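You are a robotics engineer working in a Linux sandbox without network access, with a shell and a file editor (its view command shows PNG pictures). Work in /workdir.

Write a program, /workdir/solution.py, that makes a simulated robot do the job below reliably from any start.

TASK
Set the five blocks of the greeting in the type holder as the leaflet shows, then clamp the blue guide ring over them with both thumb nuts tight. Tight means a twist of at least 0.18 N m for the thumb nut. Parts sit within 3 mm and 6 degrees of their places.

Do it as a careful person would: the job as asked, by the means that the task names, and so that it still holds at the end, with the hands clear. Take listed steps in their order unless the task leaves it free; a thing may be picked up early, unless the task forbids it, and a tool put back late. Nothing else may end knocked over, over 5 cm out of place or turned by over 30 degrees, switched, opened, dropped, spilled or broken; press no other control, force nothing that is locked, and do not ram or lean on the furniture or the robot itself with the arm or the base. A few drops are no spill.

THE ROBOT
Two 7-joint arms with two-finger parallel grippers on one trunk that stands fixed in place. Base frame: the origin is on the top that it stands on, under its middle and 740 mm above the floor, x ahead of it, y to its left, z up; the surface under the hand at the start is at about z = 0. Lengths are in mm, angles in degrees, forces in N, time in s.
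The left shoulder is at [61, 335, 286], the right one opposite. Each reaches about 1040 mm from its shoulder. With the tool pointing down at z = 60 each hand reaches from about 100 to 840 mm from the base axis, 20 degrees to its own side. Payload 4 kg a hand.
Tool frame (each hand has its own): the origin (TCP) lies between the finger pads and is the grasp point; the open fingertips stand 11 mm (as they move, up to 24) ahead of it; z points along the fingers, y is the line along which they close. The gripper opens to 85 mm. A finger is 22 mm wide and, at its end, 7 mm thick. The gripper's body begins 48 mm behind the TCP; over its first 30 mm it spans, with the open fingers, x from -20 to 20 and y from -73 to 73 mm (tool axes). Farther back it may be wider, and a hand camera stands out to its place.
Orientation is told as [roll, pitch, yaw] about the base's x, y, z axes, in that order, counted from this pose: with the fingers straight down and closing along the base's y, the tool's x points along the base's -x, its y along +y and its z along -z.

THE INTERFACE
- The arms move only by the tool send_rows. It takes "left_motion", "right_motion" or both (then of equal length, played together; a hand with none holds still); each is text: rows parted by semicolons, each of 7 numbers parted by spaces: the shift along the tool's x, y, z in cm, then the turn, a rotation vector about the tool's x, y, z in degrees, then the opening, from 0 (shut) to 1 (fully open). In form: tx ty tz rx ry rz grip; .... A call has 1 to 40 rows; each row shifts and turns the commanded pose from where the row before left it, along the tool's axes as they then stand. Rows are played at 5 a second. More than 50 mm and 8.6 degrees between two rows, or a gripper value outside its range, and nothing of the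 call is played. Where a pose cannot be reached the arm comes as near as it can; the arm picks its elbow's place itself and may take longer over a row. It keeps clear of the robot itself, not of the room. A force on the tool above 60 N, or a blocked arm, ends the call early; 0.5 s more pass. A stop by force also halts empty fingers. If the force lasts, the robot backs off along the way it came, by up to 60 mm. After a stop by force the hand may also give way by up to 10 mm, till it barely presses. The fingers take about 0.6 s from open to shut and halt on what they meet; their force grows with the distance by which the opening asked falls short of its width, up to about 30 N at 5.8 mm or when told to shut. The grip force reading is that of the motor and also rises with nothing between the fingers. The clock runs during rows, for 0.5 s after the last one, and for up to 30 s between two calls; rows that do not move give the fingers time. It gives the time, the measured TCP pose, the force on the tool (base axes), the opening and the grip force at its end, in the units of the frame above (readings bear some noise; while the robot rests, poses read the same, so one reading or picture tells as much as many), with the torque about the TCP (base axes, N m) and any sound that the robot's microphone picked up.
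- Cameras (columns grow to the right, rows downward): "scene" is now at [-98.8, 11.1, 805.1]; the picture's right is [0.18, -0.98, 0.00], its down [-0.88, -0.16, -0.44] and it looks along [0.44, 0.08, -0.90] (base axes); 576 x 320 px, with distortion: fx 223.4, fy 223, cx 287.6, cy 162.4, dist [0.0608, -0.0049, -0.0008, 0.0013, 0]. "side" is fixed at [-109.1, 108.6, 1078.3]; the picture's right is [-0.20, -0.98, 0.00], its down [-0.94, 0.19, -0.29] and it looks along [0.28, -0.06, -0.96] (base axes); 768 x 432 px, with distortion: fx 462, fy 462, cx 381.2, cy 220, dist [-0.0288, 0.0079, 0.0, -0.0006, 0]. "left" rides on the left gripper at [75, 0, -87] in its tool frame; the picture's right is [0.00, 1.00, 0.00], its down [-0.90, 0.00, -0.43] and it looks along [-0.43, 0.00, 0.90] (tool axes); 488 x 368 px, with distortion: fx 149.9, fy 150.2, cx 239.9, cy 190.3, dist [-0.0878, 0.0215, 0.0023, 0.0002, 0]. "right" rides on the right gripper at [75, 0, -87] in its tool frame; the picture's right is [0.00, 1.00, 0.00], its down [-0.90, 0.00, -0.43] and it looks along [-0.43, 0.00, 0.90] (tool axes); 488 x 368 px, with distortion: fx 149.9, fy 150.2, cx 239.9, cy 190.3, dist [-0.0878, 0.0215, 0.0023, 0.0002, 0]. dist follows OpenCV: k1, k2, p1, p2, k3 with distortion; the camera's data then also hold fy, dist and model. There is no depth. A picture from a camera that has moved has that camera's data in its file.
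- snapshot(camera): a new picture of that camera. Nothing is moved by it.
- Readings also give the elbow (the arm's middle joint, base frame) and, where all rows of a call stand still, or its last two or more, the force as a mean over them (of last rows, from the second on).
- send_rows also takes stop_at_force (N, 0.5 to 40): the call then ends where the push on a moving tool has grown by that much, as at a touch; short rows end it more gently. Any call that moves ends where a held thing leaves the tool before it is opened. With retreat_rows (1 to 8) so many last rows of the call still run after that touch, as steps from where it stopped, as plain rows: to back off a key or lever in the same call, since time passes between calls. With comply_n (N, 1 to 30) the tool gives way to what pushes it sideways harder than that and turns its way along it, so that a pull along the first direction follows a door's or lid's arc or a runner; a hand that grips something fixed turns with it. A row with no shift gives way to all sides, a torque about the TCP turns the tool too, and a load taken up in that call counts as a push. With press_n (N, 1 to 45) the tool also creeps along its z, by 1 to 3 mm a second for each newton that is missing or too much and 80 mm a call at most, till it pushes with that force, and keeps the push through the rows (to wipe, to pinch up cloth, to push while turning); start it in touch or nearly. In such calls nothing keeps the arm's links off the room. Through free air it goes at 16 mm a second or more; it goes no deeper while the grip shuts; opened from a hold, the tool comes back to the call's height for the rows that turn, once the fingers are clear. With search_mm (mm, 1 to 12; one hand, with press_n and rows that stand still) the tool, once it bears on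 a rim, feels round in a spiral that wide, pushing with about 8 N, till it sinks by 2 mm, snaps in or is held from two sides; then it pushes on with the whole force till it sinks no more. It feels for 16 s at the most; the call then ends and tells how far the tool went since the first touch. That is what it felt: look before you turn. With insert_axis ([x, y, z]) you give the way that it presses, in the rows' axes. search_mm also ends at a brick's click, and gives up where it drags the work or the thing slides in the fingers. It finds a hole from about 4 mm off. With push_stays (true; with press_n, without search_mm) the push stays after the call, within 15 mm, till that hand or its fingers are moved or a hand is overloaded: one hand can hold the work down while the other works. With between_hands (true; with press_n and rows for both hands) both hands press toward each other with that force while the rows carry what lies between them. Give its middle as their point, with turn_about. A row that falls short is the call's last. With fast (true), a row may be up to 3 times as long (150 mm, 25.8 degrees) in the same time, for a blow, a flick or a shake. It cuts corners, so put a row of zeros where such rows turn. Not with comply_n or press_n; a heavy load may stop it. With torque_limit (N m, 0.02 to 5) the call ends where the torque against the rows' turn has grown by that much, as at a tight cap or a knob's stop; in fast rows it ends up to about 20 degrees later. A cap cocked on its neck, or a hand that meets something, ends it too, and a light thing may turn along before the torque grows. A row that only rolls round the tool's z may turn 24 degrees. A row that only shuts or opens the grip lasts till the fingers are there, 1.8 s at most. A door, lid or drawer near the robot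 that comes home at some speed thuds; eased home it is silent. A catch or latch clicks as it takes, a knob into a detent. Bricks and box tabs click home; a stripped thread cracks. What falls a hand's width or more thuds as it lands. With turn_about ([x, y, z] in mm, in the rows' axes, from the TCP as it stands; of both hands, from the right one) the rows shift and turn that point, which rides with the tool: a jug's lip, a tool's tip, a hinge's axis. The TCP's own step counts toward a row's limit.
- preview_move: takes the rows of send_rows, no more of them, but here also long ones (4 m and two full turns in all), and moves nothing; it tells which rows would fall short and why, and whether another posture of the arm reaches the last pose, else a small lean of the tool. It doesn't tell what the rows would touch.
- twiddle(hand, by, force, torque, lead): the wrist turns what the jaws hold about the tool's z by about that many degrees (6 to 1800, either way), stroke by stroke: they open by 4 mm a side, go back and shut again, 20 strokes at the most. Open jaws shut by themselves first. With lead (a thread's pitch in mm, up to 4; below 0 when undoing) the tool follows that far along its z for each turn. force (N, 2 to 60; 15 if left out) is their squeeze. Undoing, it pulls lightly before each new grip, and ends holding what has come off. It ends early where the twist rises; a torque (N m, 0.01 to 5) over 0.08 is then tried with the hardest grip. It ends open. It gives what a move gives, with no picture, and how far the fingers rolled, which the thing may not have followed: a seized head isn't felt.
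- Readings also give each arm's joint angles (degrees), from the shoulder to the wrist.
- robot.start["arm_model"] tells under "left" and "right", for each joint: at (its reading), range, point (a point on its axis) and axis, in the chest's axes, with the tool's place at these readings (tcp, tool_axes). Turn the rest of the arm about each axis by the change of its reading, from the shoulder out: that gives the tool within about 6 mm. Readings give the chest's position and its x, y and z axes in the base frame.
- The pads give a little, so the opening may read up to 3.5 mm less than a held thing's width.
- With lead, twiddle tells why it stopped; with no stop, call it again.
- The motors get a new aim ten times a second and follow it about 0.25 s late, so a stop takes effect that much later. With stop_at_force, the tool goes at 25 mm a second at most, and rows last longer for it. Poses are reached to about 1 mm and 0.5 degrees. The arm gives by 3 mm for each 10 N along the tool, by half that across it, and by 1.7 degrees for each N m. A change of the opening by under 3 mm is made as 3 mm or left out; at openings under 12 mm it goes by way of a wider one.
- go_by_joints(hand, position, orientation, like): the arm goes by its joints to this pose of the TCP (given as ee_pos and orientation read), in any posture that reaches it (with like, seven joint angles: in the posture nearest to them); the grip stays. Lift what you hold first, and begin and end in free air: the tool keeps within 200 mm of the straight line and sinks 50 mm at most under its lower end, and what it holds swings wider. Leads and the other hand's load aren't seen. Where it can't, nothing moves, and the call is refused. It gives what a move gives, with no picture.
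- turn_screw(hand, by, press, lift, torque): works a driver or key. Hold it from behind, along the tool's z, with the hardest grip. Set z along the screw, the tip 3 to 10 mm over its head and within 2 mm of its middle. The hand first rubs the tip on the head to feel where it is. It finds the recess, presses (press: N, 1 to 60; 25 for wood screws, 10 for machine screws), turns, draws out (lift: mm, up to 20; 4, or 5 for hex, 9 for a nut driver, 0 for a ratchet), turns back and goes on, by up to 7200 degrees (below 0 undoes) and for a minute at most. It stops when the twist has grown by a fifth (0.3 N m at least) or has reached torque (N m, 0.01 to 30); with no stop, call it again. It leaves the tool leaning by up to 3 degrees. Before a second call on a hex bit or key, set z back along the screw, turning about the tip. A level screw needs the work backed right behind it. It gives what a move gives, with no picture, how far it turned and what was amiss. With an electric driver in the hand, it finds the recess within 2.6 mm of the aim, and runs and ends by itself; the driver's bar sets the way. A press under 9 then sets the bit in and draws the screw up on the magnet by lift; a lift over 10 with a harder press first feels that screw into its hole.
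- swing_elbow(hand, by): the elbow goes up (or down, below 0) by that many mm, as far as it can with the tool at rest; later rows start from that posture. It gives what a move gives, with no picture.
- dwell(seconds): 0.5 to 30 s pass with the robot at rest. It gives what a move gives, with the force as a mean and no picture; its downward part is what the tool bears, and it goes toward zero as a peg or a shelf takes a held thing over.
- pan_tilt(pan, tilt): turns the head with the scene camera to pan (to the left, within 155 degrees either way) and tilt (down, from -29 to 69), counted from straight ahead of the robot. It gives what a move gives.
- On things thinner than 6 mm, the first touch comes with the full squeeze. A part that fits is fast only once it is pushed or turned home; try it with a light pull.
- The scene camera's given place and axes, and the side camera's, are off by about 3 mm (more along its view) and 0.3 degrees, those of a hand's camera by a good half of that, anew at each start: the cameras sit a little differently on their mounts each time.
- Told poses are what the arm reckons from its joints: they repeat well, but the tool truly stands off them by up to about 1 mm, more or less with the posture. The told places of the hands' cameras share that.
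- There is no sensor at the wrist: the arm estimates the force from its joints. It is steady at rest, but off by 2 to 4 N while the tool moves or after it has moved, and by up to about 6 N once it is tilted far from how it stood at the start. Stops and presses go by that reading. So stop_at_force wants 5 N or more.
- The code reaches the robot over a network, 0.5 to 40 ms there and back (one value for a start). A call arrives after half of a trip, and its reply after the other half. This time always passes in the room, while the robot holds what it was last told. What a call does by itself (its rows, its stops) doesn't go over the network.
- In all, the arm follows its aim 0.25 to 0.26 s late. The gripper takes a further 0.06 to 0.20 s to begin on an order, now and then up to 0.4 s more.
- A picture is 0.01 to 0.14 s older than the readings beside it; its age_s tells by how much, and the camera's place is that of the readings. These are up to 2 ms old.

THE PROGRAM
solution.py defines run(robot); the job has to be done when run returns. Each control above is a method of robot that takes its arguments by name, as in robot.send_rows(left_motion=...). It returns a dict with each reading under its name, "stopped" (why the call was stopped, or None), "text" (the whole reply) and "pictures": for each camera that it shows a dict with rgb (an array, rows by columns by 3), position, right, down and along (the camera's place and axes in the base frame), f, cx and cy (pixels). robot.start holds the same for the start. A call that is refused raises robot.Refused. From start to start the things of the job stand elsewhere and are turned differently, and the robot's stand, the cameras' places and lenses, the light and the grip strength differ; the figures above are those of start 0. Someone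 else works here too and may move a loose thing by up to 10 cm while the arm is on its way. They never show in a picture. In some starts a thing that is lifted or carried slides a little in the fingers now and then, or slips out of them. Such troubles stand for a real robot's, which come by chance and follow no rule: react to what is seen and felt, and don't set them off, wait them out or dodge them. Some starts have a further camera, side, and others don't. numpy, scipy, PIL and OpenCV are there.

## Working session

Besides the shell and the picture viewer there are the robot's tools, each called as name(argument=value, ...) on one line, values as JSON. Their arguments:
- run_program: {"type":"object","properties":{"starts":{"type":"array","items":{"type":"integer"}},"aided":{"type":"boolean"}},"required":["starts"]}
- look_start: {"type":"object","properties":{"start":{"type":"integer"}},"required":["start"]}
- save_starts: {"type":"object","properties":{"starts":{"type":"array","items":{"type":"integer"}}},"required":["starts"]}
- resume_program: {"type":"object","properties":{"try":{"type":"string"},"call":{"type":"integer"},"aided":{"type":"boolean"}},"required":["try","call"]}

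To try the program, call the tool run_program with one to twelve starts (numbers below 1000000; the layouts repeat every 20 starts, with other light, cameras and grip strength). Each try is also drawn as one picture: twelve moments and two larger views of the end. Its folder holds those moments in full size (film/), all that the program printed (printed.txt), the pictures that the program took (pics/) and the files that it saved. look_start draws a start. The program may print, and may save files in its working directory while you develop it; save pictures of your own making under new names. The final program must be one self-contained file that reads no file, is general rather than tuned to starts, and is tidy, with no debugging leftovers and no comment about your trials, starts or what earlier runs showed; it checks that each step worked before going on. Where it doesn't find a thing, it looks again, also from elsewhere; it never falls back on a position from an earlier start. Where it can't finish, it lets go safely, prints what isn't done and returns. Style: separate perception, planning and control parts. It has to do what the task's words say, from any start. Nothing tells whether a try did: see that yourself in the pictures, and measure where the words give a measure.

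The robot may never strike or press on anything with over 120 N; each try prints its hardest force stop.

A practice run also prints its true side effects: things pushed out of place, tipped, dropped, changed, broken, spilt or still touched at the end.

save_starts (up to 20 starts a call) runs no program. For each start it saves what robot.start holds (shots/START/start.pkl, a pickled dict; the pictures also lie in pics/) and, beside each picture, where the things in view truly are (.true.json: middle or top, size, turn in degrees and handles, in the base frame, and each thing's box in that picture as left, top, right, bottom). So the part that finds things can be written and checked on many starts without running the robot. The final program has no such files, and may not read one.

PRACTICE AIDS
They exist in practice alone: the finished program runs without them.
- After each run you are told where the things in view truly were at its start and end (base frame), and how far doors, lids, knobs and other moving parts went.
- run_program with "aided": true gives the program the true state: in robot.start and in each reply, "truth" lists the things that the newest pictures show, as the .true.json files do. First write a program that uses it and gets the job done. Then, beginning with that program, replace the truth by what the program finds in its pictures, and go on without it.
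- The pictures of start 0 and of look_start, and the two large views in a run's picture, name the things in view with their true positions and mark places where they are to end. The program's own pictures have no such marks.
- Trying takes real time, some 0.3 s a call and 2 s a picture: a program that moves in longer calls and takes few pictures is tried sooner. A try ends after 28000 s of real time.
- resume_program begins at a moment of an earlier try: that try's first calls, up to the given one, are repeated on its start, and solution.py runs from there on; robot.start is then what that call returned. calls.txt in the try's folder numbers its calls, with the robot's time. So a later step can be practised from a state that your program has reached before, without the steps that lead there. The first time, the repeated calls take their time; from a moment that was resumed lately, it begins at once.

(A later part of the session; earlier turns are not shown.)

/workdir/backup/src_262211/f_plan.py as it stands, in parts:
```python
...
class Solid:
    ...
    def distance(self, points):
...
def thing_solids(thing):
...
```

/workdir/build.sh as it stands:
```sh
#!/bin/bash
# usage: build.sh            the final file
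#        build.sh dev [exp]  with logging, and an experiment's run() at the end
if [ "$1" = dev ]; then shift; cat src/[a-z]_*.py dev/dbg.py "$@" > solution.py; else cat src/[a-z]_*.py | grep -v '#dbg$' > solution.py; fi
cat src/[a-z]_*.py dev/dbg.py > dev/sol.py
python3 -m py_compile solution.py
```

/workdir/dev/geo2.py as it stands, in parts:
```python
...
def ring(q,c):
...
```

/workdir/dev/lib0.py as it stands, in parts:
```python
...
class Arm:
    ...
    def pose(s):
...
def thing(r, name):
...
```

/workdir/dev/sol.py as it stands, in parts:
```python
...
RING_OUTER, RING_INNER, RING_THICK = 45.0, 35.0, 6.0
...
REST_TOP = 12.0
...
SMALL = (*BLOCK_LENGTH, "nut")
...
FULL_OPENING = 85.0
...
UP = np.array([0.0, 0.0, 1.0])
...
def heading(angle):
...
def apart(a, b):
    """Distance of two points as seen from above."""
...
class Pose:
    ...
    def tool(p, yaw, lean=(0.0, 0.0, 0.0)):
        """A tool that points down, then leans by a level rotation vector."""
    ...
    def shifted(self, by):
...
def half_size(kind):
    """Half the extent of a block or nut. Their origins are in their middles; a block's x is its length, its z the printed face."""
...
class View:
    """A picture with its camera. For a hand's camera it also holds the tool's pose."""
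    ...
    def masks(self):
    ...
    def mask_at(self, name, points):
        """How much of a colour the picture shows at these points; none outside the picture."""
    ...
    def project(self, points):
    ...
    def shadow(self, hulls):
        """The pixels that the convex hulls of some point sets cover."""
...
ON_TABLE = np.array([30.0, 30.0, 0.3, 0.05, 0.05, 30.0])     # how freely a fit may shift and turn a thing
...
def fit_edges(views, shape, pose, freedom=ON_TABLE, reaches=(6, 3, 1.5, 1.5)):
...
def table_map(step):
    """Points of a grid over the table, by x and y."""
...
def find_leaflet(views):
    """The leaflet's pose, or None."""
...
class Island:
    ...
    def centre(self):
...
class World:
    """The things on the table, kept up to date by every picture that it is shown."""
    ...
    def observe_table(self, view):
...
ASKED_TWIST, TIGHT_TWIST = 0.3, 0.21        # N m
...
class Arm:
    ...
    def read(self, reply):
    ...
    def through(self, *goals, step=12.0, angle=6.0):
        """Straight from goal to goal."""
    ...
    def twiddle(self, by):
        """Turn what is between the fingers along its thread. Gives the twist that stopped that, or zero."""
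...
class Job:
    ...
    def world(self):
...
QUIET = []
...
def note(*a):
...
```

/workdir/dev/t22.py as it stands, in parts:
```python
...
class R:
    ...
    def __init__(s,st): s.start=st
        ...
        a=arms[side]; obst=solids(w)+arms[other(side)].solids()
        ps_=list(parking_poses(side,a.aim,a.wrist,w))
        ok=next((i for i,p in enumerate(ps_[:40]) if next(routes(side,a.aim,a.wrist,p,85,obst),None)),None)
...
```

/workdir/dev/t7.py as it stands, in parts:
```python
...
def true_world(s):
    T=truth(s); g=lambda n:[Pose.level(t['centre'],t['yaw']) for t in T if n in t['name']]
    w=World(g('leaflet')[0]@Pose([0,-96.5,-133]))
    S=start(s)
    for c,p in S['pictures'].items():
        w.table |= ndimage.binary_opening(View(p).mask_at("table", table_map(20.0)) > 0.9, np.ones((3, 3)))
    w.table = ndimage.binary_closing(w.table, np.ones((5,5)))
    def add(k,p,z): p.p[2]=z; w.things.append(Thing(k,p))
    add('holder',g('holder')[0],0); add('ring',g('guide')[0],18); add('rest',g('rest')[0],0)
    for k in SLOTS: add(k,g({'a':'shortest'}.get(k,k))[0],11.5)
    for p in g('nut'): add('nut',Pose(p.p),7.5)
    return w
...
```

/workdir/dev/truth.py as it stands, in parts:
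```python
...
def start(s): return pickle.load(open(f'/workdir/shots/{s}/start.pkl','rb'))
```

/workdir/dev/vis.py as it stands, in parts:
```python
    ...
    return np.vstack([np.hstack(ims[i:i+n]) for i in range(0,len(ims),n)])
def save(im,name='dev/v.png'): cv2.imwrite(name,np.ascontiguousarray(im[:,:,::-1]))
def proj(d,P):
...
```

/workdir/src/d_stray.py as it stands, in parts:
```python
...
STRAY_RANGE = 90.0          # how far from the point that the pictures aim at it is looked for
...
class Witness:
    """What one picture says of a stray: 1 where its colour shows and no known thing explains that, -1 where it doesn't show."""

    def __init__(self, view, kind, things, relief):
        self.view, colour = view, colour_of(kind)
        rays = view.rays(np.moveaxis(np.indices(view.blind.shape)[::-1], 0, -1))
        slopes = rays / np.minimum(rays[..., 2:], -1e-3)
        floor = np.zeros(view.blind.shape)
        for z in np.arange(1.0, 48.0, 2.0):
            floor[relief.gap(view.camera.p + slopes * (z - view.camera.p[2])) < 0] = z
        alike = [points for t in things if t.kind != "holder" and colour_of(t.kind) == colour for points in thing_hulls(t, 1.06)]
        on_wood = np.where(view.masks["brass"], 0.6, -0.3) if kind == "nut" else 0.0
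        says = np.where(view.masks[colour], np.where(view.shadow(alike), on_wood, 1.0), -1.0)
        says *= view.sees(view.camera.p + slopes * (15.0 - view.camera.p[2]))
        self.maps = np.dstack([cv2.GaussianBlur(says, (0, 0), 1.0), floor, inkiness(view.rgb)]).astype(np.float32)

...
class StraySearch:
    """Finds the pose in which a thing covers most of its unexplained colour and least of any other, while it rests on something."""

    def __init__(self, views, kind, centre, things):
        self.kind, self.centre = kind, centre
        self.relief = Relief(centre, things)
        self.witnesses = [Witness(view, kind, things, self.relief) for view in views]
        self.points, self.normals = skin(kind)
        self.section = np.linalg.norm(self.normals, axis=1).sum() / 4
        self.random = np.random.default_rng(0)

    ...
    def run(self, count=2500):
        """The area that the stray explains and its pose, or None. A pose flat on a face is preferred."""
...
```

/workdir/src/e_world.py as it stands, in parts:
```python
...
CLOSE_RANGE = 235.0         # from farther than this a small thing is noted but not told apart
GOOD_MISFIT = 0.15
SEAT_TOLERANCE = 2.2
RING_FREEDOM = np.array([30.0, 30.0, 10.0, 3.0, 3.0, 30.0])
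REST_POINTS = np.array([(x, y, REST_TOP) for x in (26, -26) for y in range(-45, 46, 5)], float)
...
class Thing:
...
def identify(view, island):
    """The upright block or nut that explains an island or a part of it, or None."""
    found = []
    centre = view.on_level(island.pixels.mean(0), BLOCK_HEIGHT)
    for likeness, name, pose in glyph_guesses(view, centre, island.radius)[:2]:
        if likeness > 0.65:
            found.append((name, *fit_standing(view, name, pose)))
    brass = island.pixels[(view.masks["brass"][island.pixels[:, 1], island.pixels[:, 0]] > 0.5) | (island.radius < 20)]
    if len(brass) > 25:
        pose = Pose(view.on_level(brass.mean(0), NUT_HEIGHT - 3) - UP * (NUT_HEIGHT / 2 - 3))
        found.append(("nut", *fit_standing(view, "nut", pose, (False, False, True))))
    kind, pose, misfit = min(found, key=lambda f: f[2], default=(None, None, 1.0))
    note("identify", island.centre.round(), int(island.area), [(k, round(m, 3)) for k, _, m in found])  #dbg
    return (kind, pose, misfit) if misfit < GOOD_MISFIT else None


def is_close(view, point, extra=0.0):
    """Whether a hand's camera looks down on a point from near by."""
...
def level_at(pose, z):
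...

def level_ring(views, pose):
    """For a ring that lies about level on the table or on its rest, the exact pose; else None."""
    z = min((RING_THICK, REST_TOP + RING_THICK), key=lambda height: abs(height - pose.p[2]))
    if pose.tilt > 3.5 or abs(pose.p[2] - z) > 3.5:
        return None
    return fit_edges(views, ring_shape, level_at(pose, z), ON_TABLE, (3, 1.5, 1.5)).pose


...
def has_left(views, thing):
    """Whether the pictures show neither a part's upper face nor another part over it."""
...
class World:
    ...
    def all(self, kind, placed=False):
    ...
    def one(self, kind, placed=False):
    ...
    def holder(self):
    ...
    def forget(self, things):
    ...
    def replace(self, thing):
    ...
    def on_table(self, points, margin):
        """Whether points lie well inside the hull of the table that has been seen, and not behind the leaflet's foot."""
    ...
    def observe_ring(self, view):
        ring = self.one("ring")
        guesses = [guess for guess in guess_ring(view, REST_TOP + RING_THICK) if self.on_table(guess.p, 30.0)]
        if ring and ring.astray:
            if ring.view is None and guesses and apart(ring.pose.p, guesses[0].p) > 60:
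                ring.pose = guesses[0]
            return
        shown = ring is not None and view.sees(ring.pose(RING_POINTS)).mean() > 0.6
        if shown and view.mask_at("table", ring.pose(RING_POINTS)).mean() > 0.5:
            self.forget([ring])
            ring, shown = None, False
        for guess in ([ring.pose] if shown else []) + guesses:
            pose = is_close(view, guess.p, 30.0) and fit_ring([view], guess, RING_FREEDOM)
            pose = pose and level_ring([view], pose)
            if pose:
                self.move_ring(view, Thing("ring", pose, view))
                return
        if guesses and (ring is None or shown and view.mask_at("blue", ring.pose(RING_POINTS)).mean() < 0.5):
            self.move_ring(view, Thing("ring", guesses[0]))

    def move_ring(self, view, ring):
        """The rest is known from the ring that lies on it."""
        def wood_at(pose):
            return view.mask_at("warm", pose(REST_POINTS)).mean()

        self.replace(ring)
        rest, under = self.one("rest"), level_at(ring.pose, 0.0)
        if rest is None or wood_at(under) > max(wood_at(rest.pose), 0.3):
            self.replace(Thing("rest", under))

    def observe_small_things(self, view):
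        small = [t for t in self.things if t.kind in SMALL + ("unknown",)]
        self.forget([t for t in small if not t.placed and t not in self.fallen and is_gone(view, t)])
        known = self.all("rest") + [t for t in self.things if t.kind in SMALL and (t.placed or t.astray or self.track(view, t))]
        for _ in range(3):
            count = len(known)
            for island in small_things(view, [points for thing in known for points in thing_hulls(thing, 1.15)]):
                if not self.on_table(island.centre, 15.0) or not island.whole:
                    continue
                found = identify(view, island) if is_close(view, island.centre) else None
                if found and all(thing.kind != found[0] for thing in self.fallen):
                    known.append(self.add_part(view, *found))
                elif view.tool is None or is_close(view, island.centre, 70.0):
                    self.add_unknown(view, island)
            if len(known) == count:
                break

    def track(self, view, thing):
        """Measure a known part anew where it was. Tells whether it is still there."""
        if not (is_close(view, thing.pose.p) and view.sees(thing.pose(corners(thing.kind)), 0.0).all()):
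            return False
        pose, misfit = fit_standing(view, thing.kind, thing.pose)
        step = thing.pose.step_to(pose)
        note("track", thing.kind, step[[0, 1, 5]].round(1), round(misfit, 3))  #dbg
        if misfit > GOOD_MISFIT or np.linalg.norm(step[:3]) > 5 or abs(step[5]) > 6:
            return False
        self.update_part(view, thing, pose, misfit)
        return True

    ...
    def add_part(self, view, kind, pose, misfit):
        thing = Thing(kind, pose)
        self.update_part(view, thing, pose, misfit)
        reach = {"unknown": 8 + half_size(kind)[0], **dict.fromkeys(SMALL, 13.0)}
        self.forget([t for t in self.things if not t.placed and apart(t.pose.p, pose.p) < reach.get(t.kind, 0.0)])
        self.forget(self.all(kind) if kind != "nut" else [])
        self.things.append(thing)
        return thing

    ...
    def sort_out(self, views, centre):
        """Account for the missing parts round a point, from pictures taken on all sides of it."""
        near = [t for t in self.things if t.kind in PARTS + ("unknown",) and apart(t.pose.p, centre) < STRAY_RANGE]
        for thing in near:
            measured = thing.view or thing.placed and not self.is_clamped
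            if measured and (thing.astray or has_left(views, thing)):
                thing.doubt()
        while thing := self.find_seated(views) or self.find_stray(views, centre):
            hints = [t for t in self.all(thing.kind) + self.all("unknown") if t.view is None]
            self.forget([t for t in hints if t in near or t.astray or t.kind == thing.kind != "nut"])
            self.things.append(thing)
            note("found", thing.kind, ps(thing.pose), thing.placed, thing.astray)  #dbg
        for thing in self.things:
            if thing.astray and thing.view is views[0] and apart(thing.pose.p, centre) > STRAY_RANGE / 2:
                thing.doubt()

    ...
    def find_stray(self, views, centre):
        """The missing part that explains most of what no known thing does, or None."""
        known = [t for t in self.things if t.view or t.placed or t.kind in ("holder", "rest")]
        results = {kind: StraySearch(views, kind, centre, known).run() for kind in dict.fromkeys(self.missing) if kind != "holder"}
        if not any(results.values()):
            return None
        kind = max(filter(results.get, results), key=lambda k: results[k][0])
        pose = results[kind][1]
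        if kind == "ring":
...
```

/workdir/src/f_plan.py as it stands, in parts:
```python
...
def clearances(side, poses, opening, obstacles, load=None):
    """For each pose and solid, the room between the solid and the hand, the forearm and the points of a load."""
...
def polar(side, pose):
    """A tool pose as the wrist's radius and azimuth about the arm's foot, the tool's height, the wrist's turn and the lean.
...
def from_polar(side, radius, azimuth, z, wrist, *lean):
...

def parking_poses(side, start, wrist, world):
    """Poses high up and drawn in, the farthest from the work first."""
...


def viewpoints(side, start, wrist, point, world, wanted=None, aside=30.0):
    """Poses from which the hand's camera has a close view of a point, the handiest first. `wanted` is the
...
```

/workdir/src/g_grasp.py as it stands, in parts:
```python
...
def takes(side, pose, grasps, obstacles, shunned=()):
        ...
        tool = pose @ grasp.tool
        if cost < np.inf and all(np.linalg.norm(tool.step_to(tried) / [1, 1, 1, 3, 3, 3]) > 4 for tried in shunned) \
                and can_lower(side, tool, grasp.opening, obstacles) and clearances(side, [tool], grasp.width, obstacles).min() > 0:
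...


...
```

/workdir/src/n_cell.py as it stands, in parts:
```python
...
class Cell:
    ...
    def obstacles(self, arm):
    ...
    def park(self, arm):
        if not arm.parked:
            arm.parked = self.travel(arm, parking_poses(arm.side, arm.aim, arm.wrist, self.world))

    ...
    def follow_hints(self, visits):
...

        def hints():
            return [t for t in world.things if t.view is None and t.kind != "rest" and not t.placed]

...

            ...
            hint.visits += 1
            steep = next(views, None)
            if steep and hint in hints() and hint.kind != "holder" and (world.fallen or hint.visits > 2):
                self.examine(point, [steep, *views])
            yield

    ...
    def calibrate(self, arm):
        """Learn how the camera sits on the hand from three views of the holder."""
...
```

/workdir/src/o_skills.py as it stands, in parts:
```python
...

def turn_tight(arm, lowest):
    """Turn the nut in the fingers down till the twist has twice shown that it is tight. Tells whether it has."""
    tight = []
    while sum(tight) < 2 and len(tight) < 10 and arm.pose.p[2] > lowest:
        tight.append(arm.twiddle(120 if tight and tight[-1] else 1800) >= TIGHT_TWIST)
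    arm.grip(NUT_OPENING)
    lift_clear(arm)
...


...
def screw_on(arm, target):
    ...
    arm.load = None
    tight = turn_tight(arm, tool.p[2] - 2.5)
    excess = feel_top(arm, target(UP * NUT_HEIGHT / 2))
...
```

```bash
cd /workdir && python3 - <<'EOF'
import re
def sub(path, old, new, count=1):
    s=open(path).read()
    assert s.count(old)>=1, (path, old)
    assert count!=1 or s.count(old)==1, (path, old, s.count(old))
    open(path,'w').write(s.replace(old,new))

# 1 false identifications
sub('src/e_world.py','GOOD_MISFIT = 0.15\n','GOOD_MISFIT, SURE_MISFIT = 0.15, 0.09\n')
sub('src/e_world.py','''    """The upright block or nut that explains an island or a part of it, or None."""''',
 '''    """(kind, pose, misfit) of the upright block or nut that best explains an island or a part of it."""''')
sub('src/e_world.py','''    kind, pose, misfit = min(found, key=lambda f: f[2], default=(None, None, 1.0))
    note("identify", island.centre.round(), int(island.area), [(k, round(m, 3)) for k, _, m in found])  #dbg
    return (kind, pose, misfit) if misfit < GOOD_MISFIT else None
''','''    note("identify", island.centre.round(), int(island.area), [(k, round(m, 3)) for k, _, m in found])  #dbg
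    return min(found, key=lambda f: f[2], default=(None, None, 1.0))
''')
sub('src/e_world.py','''                found = identify(view, island) if is_close(view, island.centre) else None
                if found and all(thing.kind != found[0] for thing in self.fallen):
                    known.append(self.add_part(view, *found))
''','''                kind, pose, misfit = identify(view, island) if is_close(view, island.centre) else (None, None, 1.0)
                if misfit < self.tolerated_misfit(kind):
                    known.append(self.add_part(view, kind, pose, misfit))
''')
sub('src/e_world.py','''    def track(self, view, thing):''','''    def tolerated_misfit(self, kind):
        """A find has to fit well if the thing is thought to be elsewhere, or if anything may lie anyhow.
        One picture doesn't tell whether a fallen nut is upside down."""
        if kind not in self.to_do or kind == "nut" and any(thing.kind == kind for thing in self.fallen):
            return 0.0
        return GOOD_MISFIT if kind in self.missing and not self.fallen else SURE_MISFIT

    def track(self, view, thing):''')
sub('src/e_world.py','''        reach = {"unknown": 8 + half_size(kind)[0], **dict.fromkeys(SMALL, 13.0)}
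        self.forget([t for t in self.things if not t.placed and apart(t.pose.p, pose.p) < reach.get(t.kind, 0.0)])
        self.forget(self.all(kind) if kind != "nut" else [])
''','''        self.forget([t for t in self.things if t.kind in SMALL and not t.placed and thing_solids(thing)[0].distance(t.pose.p) < 5])
        self.forget([t for t in self.all("unknown") if apart(t.pose.p, pose.p) < 8 + half_size(kind)[0]])
        self.forget(self.all(kind) if kind != "nut" else [])
''')
sub('src/e_world.py','''            if measured and (thing.astray or has_left(views, thing)):
''','''            lost = thing.kind in SMALL and not thing.placed and thing.view not in views and apart(thing.pose.p, centre) < STRAY_RANGE / 2
            if measured and (thing.astray or lost or has_left(views, thing)):
''')

# 2 strays only on the table
sub('src/d_stray.py','''    def __init__(self, view, kind, things, relief):''','''    def __init__(self, view, kind, things, relief, on_table):''')
sub('src/d_stray.py','''        says = np.where(view.masks[colour], np.where(view.shadow(alike), on_wood, 1.0), -1.0)
''','''        before_table = on_table(view.camera.p - slopes * view.camera.p[2], 0.0)
        says = np.where(view.masks[colour], np.where(view.shadow(alike), on_wood, before_table), -1.0)
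''')
sub('src/d_stray.py','''    def __init__(self, views, kind, centre, things):''','''    def __init__(self, views, kind, centre, things, on_table):''')
sub('src/d_stray.py','''Witness(view, kind, things, self.relief)''','''Witness(view, kind, things, self.relief, on_table)''')
sub('src/e_world.py','''StraySearch(views, kind, centre, known).run()''','''StraySearch(views, kind, centre, known, self.on_table).run()''')
sub('src/n_cell.py','''            return [t for t in world.things if t.view is None and t.kind != "rest" and not t.placed]''',
 '''            return [t for t in world.things if t.view is None and t.kind != "rest" and not t.placed and world.on_table(t.pose.p, -20.0)]''')

# 3 shun
sub('src/g_grasp.py','/ [1, 1, 1, 3, 3, 3]) > 4','/ [5, 5, 5, 3, 3, 3]) > 4')

# 4 ring level, calibration
sub('src/e_world.py','''def level_ring(views, pose):
    """For a ring that lies about level on the table or on its rest, the exact pose; else None."""
    z = min((RING_THICK, REST_TOP + RING_THICK), key=lambda height: abs(height - pose.p[2]))
    if pose.tilt > 3.5 or abs(pose.p[2] - z) > 3.5:
        return None
    return fit_edges(views, ring_shape, level_at(pose, z), ON_TABLE, (3, 1.5, 1.5)).pose
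''','''def rest_shown(view, pose):
    """How much wood a picture shows in the place of a ring's rest that stands under this pose."""
    return view.mask_at("warm", level_at(pose, 0.0)(REST_POINTS)).mean()


def level_ring(view, pose):
    """For a ring that lies about level on the table or on its rest, the exact pose; else None."""
    z = RING_THICK + REST_TOP * (pose.p[2] > (10.0 if rest_shown(view, pose) > 0.3 else 14.0))
    slack = 8.0 if view.camera is view.told else 3.5
    return level_at(pose, z) if pose.tilt < 3.5 and abs(pose.p[2] - z) < slack else None
''')
sub('src/e_world.py','level_ring([view], pose)','level_ring(view, pose)')
sub('src/e_world.py','level_ring(views, pose)','level_ring(views[0], pose)')
sub('src/e_world.py','''        def wood_at(pose):
            return view.mask_at("warm", pose(REST_POINTS)).mean()

        self.replace(ring)
        rest, under = self.one("rest"), level_at(ring.pose, 0.0)
        if rest is None or wood_at(under) > max(wood_at(rest.pose), 0.3):
            self.replace(Thing("rest", under))
''','''        self.replace(ring)
        rest = self.one("rest")
        if rest is None or rest_shown(view, ring.pose) > max(rest_shown(view, rest.pose), 0.3):
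            self.replace(Thing("rest", level_at(ring.pose, 0.0)))
''')
sub('src/e_world.py','''            self.move_ring(view, Thing("ring", guesses[0]))''','''            self.move_ring(view, Thing("ring", guesses[0], visits=ring.visits if ring else 0))''')
sub('src/n_cell.py','''            steep = next(views, None)
''','''            steep = next(views, None)
            if steep and world.holder and world.holder.view is steep and self.arms[self.last_side].mount is None:
                self.calibrate(self.arms[self.last_side])
''')

# 5 parking
s=open('src/f_plan.py').read()
a=s.index('def parking_poses'); b=s.index('def viewpoints')
s=s[:a]+'''def parking_poses(side, start, wrist, world, obstacles):
    """Poses high up and drawn in, the farthest from the work first; at last also such with little room."""
    def pose_at(radius, azimuth, turned):
        return from_polar(side, radius, azimuth, 520.0, turned, *(15.0 * heading(azimuth - 90))[:2])

    def cost(azimuth):
        return 0.5 * abs(azimuth - polar(side, start)[1]) - min(apart(pose_at(300.0, azimuth, 0.0).p, world.leaflet((0, -200, 0))), 620.0)

    for room, radius, azimuth in itertools.product((45.0, 15.0), (300.0, 380.0), sorted(np.arange(-100.0, 101.0, 8.0), key=cost)):
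        poses = (pose_at(radius, azimuth, turned) for turned in sorted(np.arange(-120.0, 121.0, 30.0), key=lambda turned: abs(turned - wrist)))
        yield from itertools.islice((pose for pose in poses if clearances(side, [pose], FULL_OPENING, obstacles).min() > room), 1)


'''+s[b:]
open('src/f_plan.py','w').write(s)
sub('src/n_cell.py','parking_poses(arm.side, arm.aim, arm.wrist, self.world))','parking_poses(arm.side, arm.aim, arm.wrist, self.world, self.obstacles(arm)))')

# 6 twiddle
sub('src/o_skills.py','''def turn_tight(arm, lowest):
    """Turn the nut in the fingers down till the twist has twice shown that it is tight. Tells whether it has."""
    tight = []
    while sum(tight) < 2 and len(tight) < 10 and arm.pose.p[2] > lowest:
        tight.append(arm.twiddle(120 if tight and tight[-1] else 1800) >= TIGHT_TWIST)
''','''def turn_tight(arm, seated):
    """Turn the nut in the fingers down till the twist has twice shown that it is tight. Tells whether it has.
    Before each new go, the fingers are brought to the height at which they hold a seated nut."""
    tight = [arm.twiddle(1800) >= TIGHT_TWIST]
    while sum(tight) < 2 and len(tight) < 8:
        if abs(arm.pose.p[2] - seated) > 1.5:
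            arm.through(arm.aim.shifted(UP * (seated - arm.aim.p[2])), step=2.0)
        tight.append(arm.twiddle(120 if tight[-1] else 1800) >= TIGHT_TWIST)
''')
sub('src/o_skills.py','turn_tight(arm, tool.p[2] - 2.5)','turn_tight(arm, tool.p[2] + 1.0)')
EOF
sed -i 's/parking_poses(side,a.aim,a.wrist,w))/parking_poses(side,a.aim,a.wrist,w,obst))/' dev/t22.py
./build.sh dev && python3 dev/t22.py; grep -n "twiddle\|peck" runs/017_start*/printed.txt runs/018_start{8,11}/printed.txt | cut -c1-170
```

```text
 0  | left [526. 465. 289.] cl 75 n  78 first ok 0 [333. 594. 520.] | right [374. -34. 283.] cl 193 n  97 first ok 0 [ 250. -659.  520.]
 1  | left [356. 517. 340.] cl 225 n  68 first ok 0 [ 47. 710. 520.] | right [375.  30. 315.] cl 160 n  35 first ok 0 [ 396. -152.  520.]
 2  | left [540.  66. 326.] cl 64 n  97 first ok 0 [294. 630. 520.] | right [ 503. -291.  293.] cl 70 n  95 first ok 0 [ 294. -630.  520.]
 3  | left [497. 553. 285.] cl 285 n  68 first ok 0 [ -6. 704. 520.] | right [373.  46. 350.] cl 137 n  30 first ok 0 [ 368. -107.  520.]
 4  | left [436. 530. 265.] cl 278 n  65 first ok 0 [ -6. 704. 520.] | right [370.  69. 289.] cl 68 n  25 first ok 0 [333. -66. 520.]
 5  | left [439. 611. 253.] cl 286 n  66 first ok 0 [ -6. 704. 520.] | right [374.  47. 328.] cl 181 n  34 first ok 0 [ 396. -152.  520.]
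 6  | left [446. 112. 322.] cl 194 n  97 first ok 0 [396. 508. 520.] | right [ 466. -281.  333.] cl 185 n  92 first ok 0 [ 152. -699.  520.]
 7  | left [400. 555. 348.] cl 283 n  65 first ok 0 [ -6. 704. 520.] | right [372.  53. 306.] cl 105 n  28 first ok 0 [ 368. -107.  520.]
 8  | left [404. 494. 335.] cl 246 n  63 first ok 0 [ 47. 710. 520.] | right [370.  72. 346.] cl 178 n  34 first ok 0 [ 396. -152.  520.]
 9  | left [354. 514. 350.] cl 227 n  66 first ok 0 [ -6. 704. 520.] | right [374.  39. 293.] cl 184 n  97 first ok 0 [ 439. -357.  520.]
10  | left [424. 631. 328.] cl 287 n  69 first ok 0 [ -6. 704. 520.] | right [375.  29. 325.] cl 169 n  34 first ok 0 [ 396. -152.  520.]
11  | left [420. 466. 335.] cl 247 n  70 first ok 1 [ -6. 704. 520.] | right [375.  22. 306.] cl 46 n  17 first ok 0 [108. 128. 520.]
12  | left [445. 509. 304.] cl 280 n  65 first ok 0 [ -6. 704. 520.] | right [372.  62. 285.] cl 120 n  30 first ok 0 [ 368. -107.  520.]
13  | left [374. 268. 338.] cl 185 n  88 first ok 0 [152. 699. 520.] | right [458. -51. 257.] cl 30 n  34 first ok 0 [ 396. -152.  520.]
14  | left [374. -41. 251.] cl 37 n  17 first ok 0 [ 108. -128.  520.] | right [ 436. -451.  295.] cl 244 n  71 first ok 0 [  -6. -704.  520.]
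15  | left [417. 468. 263.] cl 230 n  73 first ok 0 [ -6. 704. 520.] | right [376.   8. 281.] cl 88 n  30 first ok 0 [ 368. -107.  520.]
16  | left [401. 601. 350.] cl 291 n  74 first ok 0 [ -6. 704. 520.] | right [377.   5. 257.] cl 25 n  26 first ok 0 [333. -66. 520.]
17  | left [458. 516. 284.] cl 289 n  64 first ok 0 [ -6. 704. 520.] | right [370.  69. 323.] cl 111 n  28 first ok 0 [ 368. -107.  520.]
18  | left [368.  79. 344.] cl 196 n  97 first ok 0 [294. 630. 520.] | right [ 357. -289.  337.] cl 166 n  83 first ok 0 [ 250. -659.  520.]
19  | left [467. 568. 255.] cl 286 n  67 first ok 0 [ -6. 704. 520.] | right [371.  60. 248.] cl 148 n  34 first ok 0 [ 396. -152.  520.]
runs/017_start0/printed.txt:300:   [263] peck [0. 0.] [-0.4  0.7 -0.7 -0.1 -0.   0.1]
runs/017_start0/printed.txt:330:   [293] peck [0. 0.] [ 0.3  0.   6.  -0.1 -0.2 -0.3]
runs/017_start0/printed.txt:331:   [294] twiddle [265.1  49.   62.8] 39.6 459.9 ['fingers rolled: 920.0', 'strokes: 6']
runs/017_start0/printed.txt:332:   [295] twiddle [265.1  48.8  60.1] 38.4 531.2 ['fingers rolled: 900.0', 'strokes: 6']
runs/017_start0/printed.txt:334:   [296] twiddle [264.5  48.6  58.8] 38.4 579.6 ['fingers rolled: 373.0', 'strokes: 5']
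runs/017_start0/printed.txt:336:   [297] twiddle [264.5  48.8  58.6] 38.4 601.8 ['fingers rolled: 58.0', 'strokes: 4']
runs/017_start0/printed.txt:356:   [326] peck [0. 0.] [-0.1  0.   6.4 -0.1 -0.1 -0.1]
runs/017_start0/printed.txt:357:   [327] twiddle [240.6 166.2  63.1] 38.4 702.6 ['fingers rolled: 900.0', 'strokes: 6']
runs/017_start0/printed.txt:358:   [328] twiddle [240.2 166.4  60. ] 38.4 774.1 ['fingers rolled: 900.0', 'strokes: 6']
runs/017_start0/printed.txt:360:   [329] twiddle [240.  166.4  58.4] 38.4 822.8 ['fingers rolled: 373.0', 'strokes: 5']
runs/017_start0/printed.txt:362:   [330] twiddle [239.9 166.7  58.1] 38.4 835.9 ['fingers rolled: 29.0', 'strokes: 2']
runs/017_start7/printed.txt:441:   [418] peck [0. 0.] [ 0.5 -0.4 -0.6  0.  -0.1 -0.1]
runs/017_start7/printed.txt:471:   [447] peck [0. 0.] [ 0.4 -0.2 12.7 -0.2  0.  -0.1]
runs/017_start7/printed.txt:472:   [450] peck [0.6 0. ] [ 0.7 -1.1 11.8 -0.3  0.1 -0.1]
runs/017_start7/printed.txt:473:   [453] peck [-0.6  0. ] [-0.4  0.4 12.7 -0.2  0.  -0.1]
runs/017_start7/printed.txt:474:   [456] peck [0.  0.6] [ 0.3 -1.1  5.9 -0.1  0.2 -0.1]
runs/017_start7/printed.txt:475:   [457] twiddle [339.1 250.5  64.3] 38.9 735.9 ['fingers rolled: 950.0', 'strokes: 6']
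runs/017_start7/printed.txt:476:   [458] twiddle [339.  249.8  63.3] 39.2 809.0 ['fingers rolled: 900.0', 'strokes: 6']
runs/017_start7/printed.txt:478:   [459] twiddle [337.6 250.2  62.8] 38.5 847.9 ['fingers rolled: 296.0', 'strokes: 4']
runs/017_start7/printed.txt:480:   [460] twiddle [338.3 250.9  63.2] 38.5 880.1 ['fingers rolled: 101.0', 'strokes: 5']
runs/017_start7/printed.txt:482:   [461] twiddle [337.8 250.7  63. ] 38.5 891.7 ['fingers rolled: -1.0', 'strokes: 2']
runs/017_start7/printed.txt:484:   [462] twiddle [337.4 250.9  63.2] 38.5 903.7 ['fingers rolled: -8.0', 'strokes: 2']
runs/017_start7/printed.txt:485:   [463] twiddle [336.9 251.3  66.1] 38.5 965.1 ['fingers rolled: -850.0', 'strokes: 5']
runs/017_start7/printed.txt:486:   [464] twiddle [336.8 251.   69.1] 38.5 1034.2 ['fingers rolled: -770.0', 'strokes: 5']
runs/017_start7/printed.txt:488:   [465] twiddle [335.9 250.1  76.4] 25.2 1100.4 ['fingers rolled: -720.0', 'strokes: 5']
runs/017_start7/printed.txt:532:   [507] peck [0. 0.] [ 0.4 -0.6  5.7 -0.   0.2 -0.1]
runs/017_start7/printed.txt:533:   [508] twiddle [422.8 334.6  62.7] 38.5 1223.1 ['fingers rolled: 940.0', 'strokes: 6']
runs/017_start7/printed.txt:534:   [509] twiddle [422.7 334.6  60.6] 38.5 1294.6 ['fingers rolled: 900.0', 'strokes: 6']
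runs/017_start7/printed.txt:536:   [510] twiddle [422.8 334.8  59.8] 38.5 1333.6 ['fingers rolled: 322.0', 'strokes: 4']
runs/017_start7/printed.txt:538:   [511] twiddle [423.  334.9  59.5] 38.5 1345.2 ['fingers rolled: 1.0', 'strokes: 2']
runs/017_start7/printed.txt:557:   [537] peck [0. 0.] [ 0.6  0.4 12.9 -0.  -0.1  0.1]
runs/017_start7/printed.txt:558:   [540] peck [0.6 0. ] [ 1.2 -0.1 12.9 -0.  -0.1  0.1]
runs/017_start7/printed.txt:559:   [543] peck [-0.6  0. ] [-0.4  0.6 12.9 -0.  -0.1  0.1]
runs/017_start7/printed.txt:560:   [546] peck [0.  0.6] [ 0.4  0.  12.9 -0.  -0.1  0.1]
runs/017_start7/printed.txt:561:   [549] peck [-0.  -0.6] [-0.1  1.1 12.8 -0.  -0.   0.1]
runs/017_start7/printed.txt:562:   [552] peck [0.8 0.8] [ 0.9 -1.3  5.8 -0.  -0.  -0. ]
runs/017_start7/printed.txt:563:   [553] twiddle [336.5 251.3  62.4] 38.5 1466.5 ['fingers rolled: 950.0', 'strokes: 6']
runs/017_start7/printed.txt:564:   [554] twiddle [336.1 251.9  60.5] 38.5 1538.0 ['fingers rolled: 900.0', 'strokes: 6']
runs/017_start7/printed.txt:566:   [555] twiddle [335.9 251.7  60.1] 38.5 1577.4 ['fingers rolled: 322.0', 'strokes: 4']
runs/017_start7/printed.txt:568:   [556] twiddle [336.2 251.5  60. ] 38.5 1588.9 ['fingers rolled: 1.0', 'strokes: 2']
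runs/018_start8/printed.txt:377:   [347] peck [0. 0.] [ 0.1  0.4 -1.   0.4 -0.  -0.1]
runs/018_start8/printed.txt:405:   [375] peck [0. 0.] [ 0.4  0.1  5.8 -0.2  0.1  0. ]
runs/018_start8/printed.txt:406:   [376] twiddle [392.4 243.6  64. ] 38.9 594.6 ['fingers rolled: 900.0', 'strokes: 6']
runs/018_start8/printed.txt:407:   [377] twiddle [392.1 243.   61.4] 38.9 665.4 ['fingers rolled: 890.0', 'strokes: 6']
runs/018_start8/printed.txt:409:   [378] twiddle [392.5 243.4  60.7] 39.7 714.6 ['fingers rolled: 383.0', 'strokes: 5']
runs/018_start8/printed.txt:411:   [379] twiddle [392.6 243.6  60.5] 38.9 725.8 ['fingers rolled: 1.0', 'strokes: 2']
runs/018_start8/printed.txt:429:   [404] peck [0. 0.] [ 0.2 -0.1  6.2 -0.2 -0.1 -0.2]
runs/018_start8/printed.txt:430:   [405] twiddle [303.  323.6  62.2] 38.3 821.5 ['fingers rolled: 880.0', 'strokes: 6']
runs/018_start8/printed.txt:431:   [406] twiddle [302.8 323.7  60.6] 38.3 893.2 ['fingers rolled: 900.0', 'strokes: 6']
runs/018_start8/printed.txt:433:   [407] twiddle [302.8 323.6  59.8] 38.3 943.0 ['fingers rolled: 398.0', 'strokes: 5']
runs/018_start8/printed.txt:435:   [408] twiddle [302.7 323.5  59.6] 38.9 954.5 ['fingers rolled: 1.0', 'strokes: 2']
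runs/018_start11/printed.txt:545:   [385] peck [0. 0.] [ 0.9 -0.3 -1.1  0.  -0.5 -0.1]
runs/018_start11/printed.txt:587:   [435] peck [0. 0.] [-0.  -0.1 13.2 -0.  -0.2 -0. ]
runs/018_start11/printed.txt:588:   [438] peck [0.6 0. ] [ 0.4 -0.4 13.2 -0.  -0.2 -0. ]
runs/018_start11/printed.txt:589:   [441] peck [-0.6  0. ] [-0.5  0.7 13.  -0.  -0.2 -0. ]
runs/018_start11/printed.txt:590:   [444] peck [0.  0.6] [-0.3 -0.4 13.4  0.  -0.1 -0. ]
runs/018_start11/printed.txt:591:   [447] peck [-0.  -0.6] [ 0.1  0.8 13.1 -0.  -0.2 -0. ]
runs/018_start11/printed.txt:592:   [450] peck [0.8 0.8] [ 1.  -1.1  6.  -0.  -0.2 -0. ]
runs/018_start11/printed.txt:593:   [451] twiddle [417.5 197.   61.9] 38.9 632.5 ['fingers rolled: 930.0', 'strokes: 6']
runs/018_start11/printed.txt:594:   [452] twiddle [417.3 196.7  59.3] 38.9 704.1 ['fingers rolled: 900.0', 'strokes: 6']
runs/018_start11/printed.txt:596:   [453] twiddle [417.3 196.   58.6] 39.6 752.4 ['fingers rolled: 361.0', 'strokes: 5']
runs/018_start11/printed.txt:597:   [454] twiddle [417.5 196.4  58.8] 38.4 761.7 ['fingers rolled: 120.0', 'strokes: 2']
runs/018_start11/printed.txt:599:   [455] twiddle [416.8 196.3  59.1] 38.9 787.4 ['fingers rolled: 90.0', 'strokes: 3']
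runs/018_start11/printed.txt:635:   [503] peck [0. 0.] [-0.   0.4 12.9 -0.1  0.2 -0.1]
runs/018_start11/printed.txt:636:   [506] peck [0.6 0. ] [ 1.3 -0.3  6.   0.1 -0.1  0.2]
runs/018_start11/printed.txt:637:   [507] twiddle [448.3 313.   61.2] 38.4 922.0 ['fingers rolled: 940.0', 'strokes: 6']
runs/018_start11/printed.txt:638:   [508] twiddle [447.4 313.4  57.2] 38.0 993.9 ['fingers rolled: 900.0', 'strokes: 6']
runs/018_start11/printed.txt:640:   [509] twiddle [447.8 312.9  56. ] 38.4 1032.9 ['fingers rolled: 322.0', 'strokes: 4']
```

```bash
cd /workdir && python3 - <<'EOF'
def sub(path, old, new):
    s=open(path).read()
    assert s.count(old)==1, (path, old, s.count(old))
    open(path,'w').write(s.replace(old,new))
sub('src/f_plan.py','''    """Poses high up and drawn in, the farthest from the work first; at last also such with little room."""
''','''    """Poses high up and drawn in, the farthest from the head's view of the work first; at last also such with little room."""
    sight = np.linspace(0.4, 1.0, 4)[:, None] * world.leaflet((0, -200, 0))

''')
sub('src/f_plan.py','''        return 0.5 * abs(azimuth - polar(side, start)[1]) - min(apart(pose_at(300.0, azimuth, 0.0).p, world.leaflet((0, -200, 0))), 620.0)
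''','''        return 0.5 * abs(azimuth - polar(side, start)[1]) - min(620.0, *(apart(pose_at(300.0, azimuth, 0.0).p, point) for point in sight))
''')
sub('src/o_skills.py','''def turn_tight(arm, seated):''','''def turn_tight(arm, height):''')
sub('src/o_skills.py','''    Before each new go, the fingers are brought to the height at which they hold a seated nut."""''','''    From the second go on, the hand is kept near a height at which it has a full hold of the seated nut."""''')
sub('src/o_skills.py','''        if abs(arm.pose.p[2] - seated) > 1.5:
            arm.through(arm.aim.shifted(UP * (seated - arm.aim.p[2])), step=2.0)''','''        if abs(arm.pose.p[2] - height) > 3.0:
            arm.through(arm.aim.shifted(UP * (height - arm.aim.p[2])), step=2.0)''')
sub('src/o_skills.py','tool.p[2] + 1.0)','tool.p[2] + 2.0)')
EOF
./build.sh dev && python3 dev/t22.py | cut -c1-170; cat dev/t20.py | head -40; cat dev/truth.py
```

```text
 0  | left [526. 465. 289.] cl 75 n  78 first ok 0 [333. 594. 520.] | right [374. -34. 283.] cl 193 n  97 first ok 0 [ 250. -659.  520.]
 1  | left [356. 517. 340.] cl 225 n  68 first ok 0 [ 47. 710. 520.] | right [375.  30. 315.] cl 160 n  35 first ok 0 [ 396. -152.  520.]
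 2  | left [540.  66. 326.] cl 64 n  97 first ok 0 [294. 630. 520.] | right [ 503. -291.  293.] cl 70 n  95 first ok 0 [ 294. -630.  520.]
 3  | left [497. 553. 285.] cl 285 n  68 first ok 0 [ -6. 704. 520.] | right [373.  46. 350.] cl 137 n  30 first ok 0 [ 368. -107.  520.]
 4  | left [436. 530. 265.] cl 278 n  65 first ok 0 [ -6. 704. 520.] | right [370.  69. 289.] cl 68 n  25 first ok 0 [333. -66. 520.]
 5  | left [439. 611. 253.] cl 286 n  66 first ok 0 [ -6. 704. 520.] | right [374.  47. 328.] cl 181 n  34 first ok 0 [ 396. -152.  520.]
 6  | left [446. 112. 322.] cl 194 n  97 first ok 0 [368. 553. 520.] | right [ 466. -281.  333.] cl 185 n  92 first ok 0 [ 152. -699.  520.]
 7  | left [400. 555. 348.] cl 283 n  65 first ok 0 [ -6. 704. 520.] | right [372.  53. 306.] cl 105 n  28 first ok 0 [ 368. -107.  520.]
 8  | left [404. 494. 335.] cl 246 n  63 first ok 0 [ 47. 710. 520.] | right [370.  72. 346.] cl 178 n  34 first ok 0 [ 396. -152.  520.]
 9  | left [354. 514. 350.] cl 227 n  66 first ok 0 [ -6. 704. 520.] | right [374.  39. 293.] cl 184 n  97 first ok 0 [ 417. -460.  520.]
10  | left [424. 631. 328.] cl 287 n  69 first ok 0 [ -6. 704. 520.] | right [375.  29. 325.] cl 169 n  34 first ok 0 [ 396. -152.  520.]
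11  | left [420. 466. 335.] cl 247 n  70 first ok 0 [ -6. 704. 520.] | right [375.  22. 306.] cl 46 n  17 first ok 0 [290.  68. 520.]
12  | left [445. 509. 304.] cl 280 n  65 first ok 0 [ -6. 704. 520.] | right [372.  62. 285.] cl 120 n  30 first ok 0 [ 368. -107.  520.]
13  | left [374. 268. 338.] cl 185 n  88 first ok 0 [152. 699. 520.] | right [458. -51. 257.] cl 30 n  34 first ok 0 [ 396. -152.  520.]
14  | left [374. -41. 251.] cl 37 n  17 first ok 0 [290. -68. 520.] | right [ 436. -451.  295.] cl 244 n  71 first ok 0 [  -6. -704.  520.]
15  | left [417. 468. 263.] cl 230 n  73 first ok 0 [ -6. 704. 520.] | right [376.   8. 281.] cl 88 n  30 first ok 0 [ 368. -107.  520.]
16  | left [401. 601. 350.] cl 291 n  74 first ok 0 [ -6. 704. 520.] | right [377.   5. 257.] cl 25 n  26 first ok 0 [333. -66. 520.]
17  | left [458. 516. 284.] cl 289 n  64 first ok 0 [ -6. 704. 520.] | right [370.  69. 323.] cl 111 n  28 first ok 0 [ 368. -107.  520.]
18  | left [368.  79. 344.] cl 196 n  97 first ok 0 [294. 630. 520.] | right [ 357. -289.  337.] cl 166 n  83 first ok 0 [ 250. -659.  520.]
19  | left [467. 568. 255.] cl 286 n  67 first ok 0 [ -6. 704. 520.] | right [371.  60. 248.] cl 148 n  34 first ok 0 [ 396. -152.  520.]
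from t7 import *
rng=np.random.default_rng(int(sys.argv[1])); QUIET.append(1)
for trial in range(int(sys.argv[2])):
    s=int(rng.integers(20)); w=true_world(s)
    _,main,k=min((burden(side,w.holder.pose@Pose.level((0,0,0),k),w),side,k) for side in ARM_AXIS for k in (0,))
    n=int(rng.integers(8)); kind=PARTS[n]
    for q in PARTS[:n]:
        t=w.one(q); t.placed=True; t.pose=w.holder.pose@(SEATS[q] if q!='nut' else Pose((60,0,38.5)))
    th=w.one(kind); known=[t for t in w.things if t is not th]
    for _ in range(100):
        c=(w.holder.pose.p if rng.random()<0.6 else th.pose.p)+np.r_[rng.normal(size=2)*[35,35],0]
        R=turn(UP*rng.uniform(0,360))@turn(np.r_[rng.normal(size=2)*(12 if rng.random()<0.35 else 0),0])@(np.eye(3) if kind=='ring' else turn([(0,0,0),(180,0,0),(90,0,0),(-90,0,0),(0,90,0)][rng.integers(5)]))
        rel=Relief(c,known); P=Pose(c*[1,1,0],R); P=P.shifted(-UP*(rel.gap(P(np.vstack([skin(kind)[0]]+hulls(kind)[:1 if kind!='ring' else 0]))).min()))
        pts=P(skin(kind)[0]); touch=pts[rel.gap(pts)<2.6][:,:2]
        try: stable=(ConvexHull(touch).equations@[*P.p[:2],1]).max()<2
        except Exception: stable=False
        if stable and min(x.distance(pts).min() for x in room_solids(w.leaflet))>-5: break
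    th.pose=P; th.astray=True; t0=time.time()
    out='%2d %-6s z%4.1f tilt %3.0f at holder %s:'%(s,kind,P.p[2],P.tilt,w.holder.pose.inverse()(P.p)[:2].round())
    for i in range(5):
        m=clearing_move(main,th,w)
        if m is None: out+=' NONE'; break
        a,b=(np.linalg.norm((X@m.grasp.tool).yaw_and_lean()[1]) for X in (th.pose,m.target))
        out+=' [%s w%d gap%d %d>%d left%d e%.1f d%d]'%(m.side[0],m.grasp.width,(m.grasp.opening-m.grasp.width)/2,a,b,m.grasp.turns_left,m.grasp.effort%4,apart(th.pose.p,m.target.p))
        th.pose=m.target
        if not m.grasp.turns_left: break
    print(out,'t%.1f'%(time.time()-t0),flush=True)
import json,glob,pickle,numpy as np
def truth(s):
    th={}
    for f in glob.glob(f'/workdir/shots/{s}/pics/*.true.json'):
        for t in json.load(open(f))['things']: th[(t['name'],tuple(t['centre']))]=t
    return [th[k] for k in sorted(th)]
def start(s): return pickle.load(open(f'/workdir/shots/{s}/start.pkl','rb'))
```

```bash
cd /workdir && cat > dev/t24.py <<'EOF'
from t7 import *
QUIET.append(1)
tiles=[]
for s in range(20):
    S=start(s); views=[View(p) for p in S['pictures'].values()]
    w=World(find_leaflet(views))
    for v in views: w.observe_table(v)
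    v=View(S['pictures']['scene'])
    img=np.clip(v.rgb,0,255).astype(np.uint8).copy()
    grid=table_map(20.0); on=w.on_table(grid,0.0)
    for g,c in ((grid[on & ~w.table],(255,0,0)),(grid[on & w.table],(0,255,0))):
        for x,y in v.project(g).astype(int):
            if 0<=x<img.shape[1] and 0<=y<img.shape[0]: img[y,x]=c
    cv2.putText(img,str(s),(5,20),0,0.7,(255,255,0),2)
    tiles.append(cv2.resize(img,(480,267),interpolation=cv2.INTER_AREA))
cv2.imwrite('dev/v.png',np.vstack([np.hstack(tiles[i:i+4]) for i in range(0,20,4)])[...,::-1])
EOF
python3 dev/t24.py
```

```text
(no output)
```

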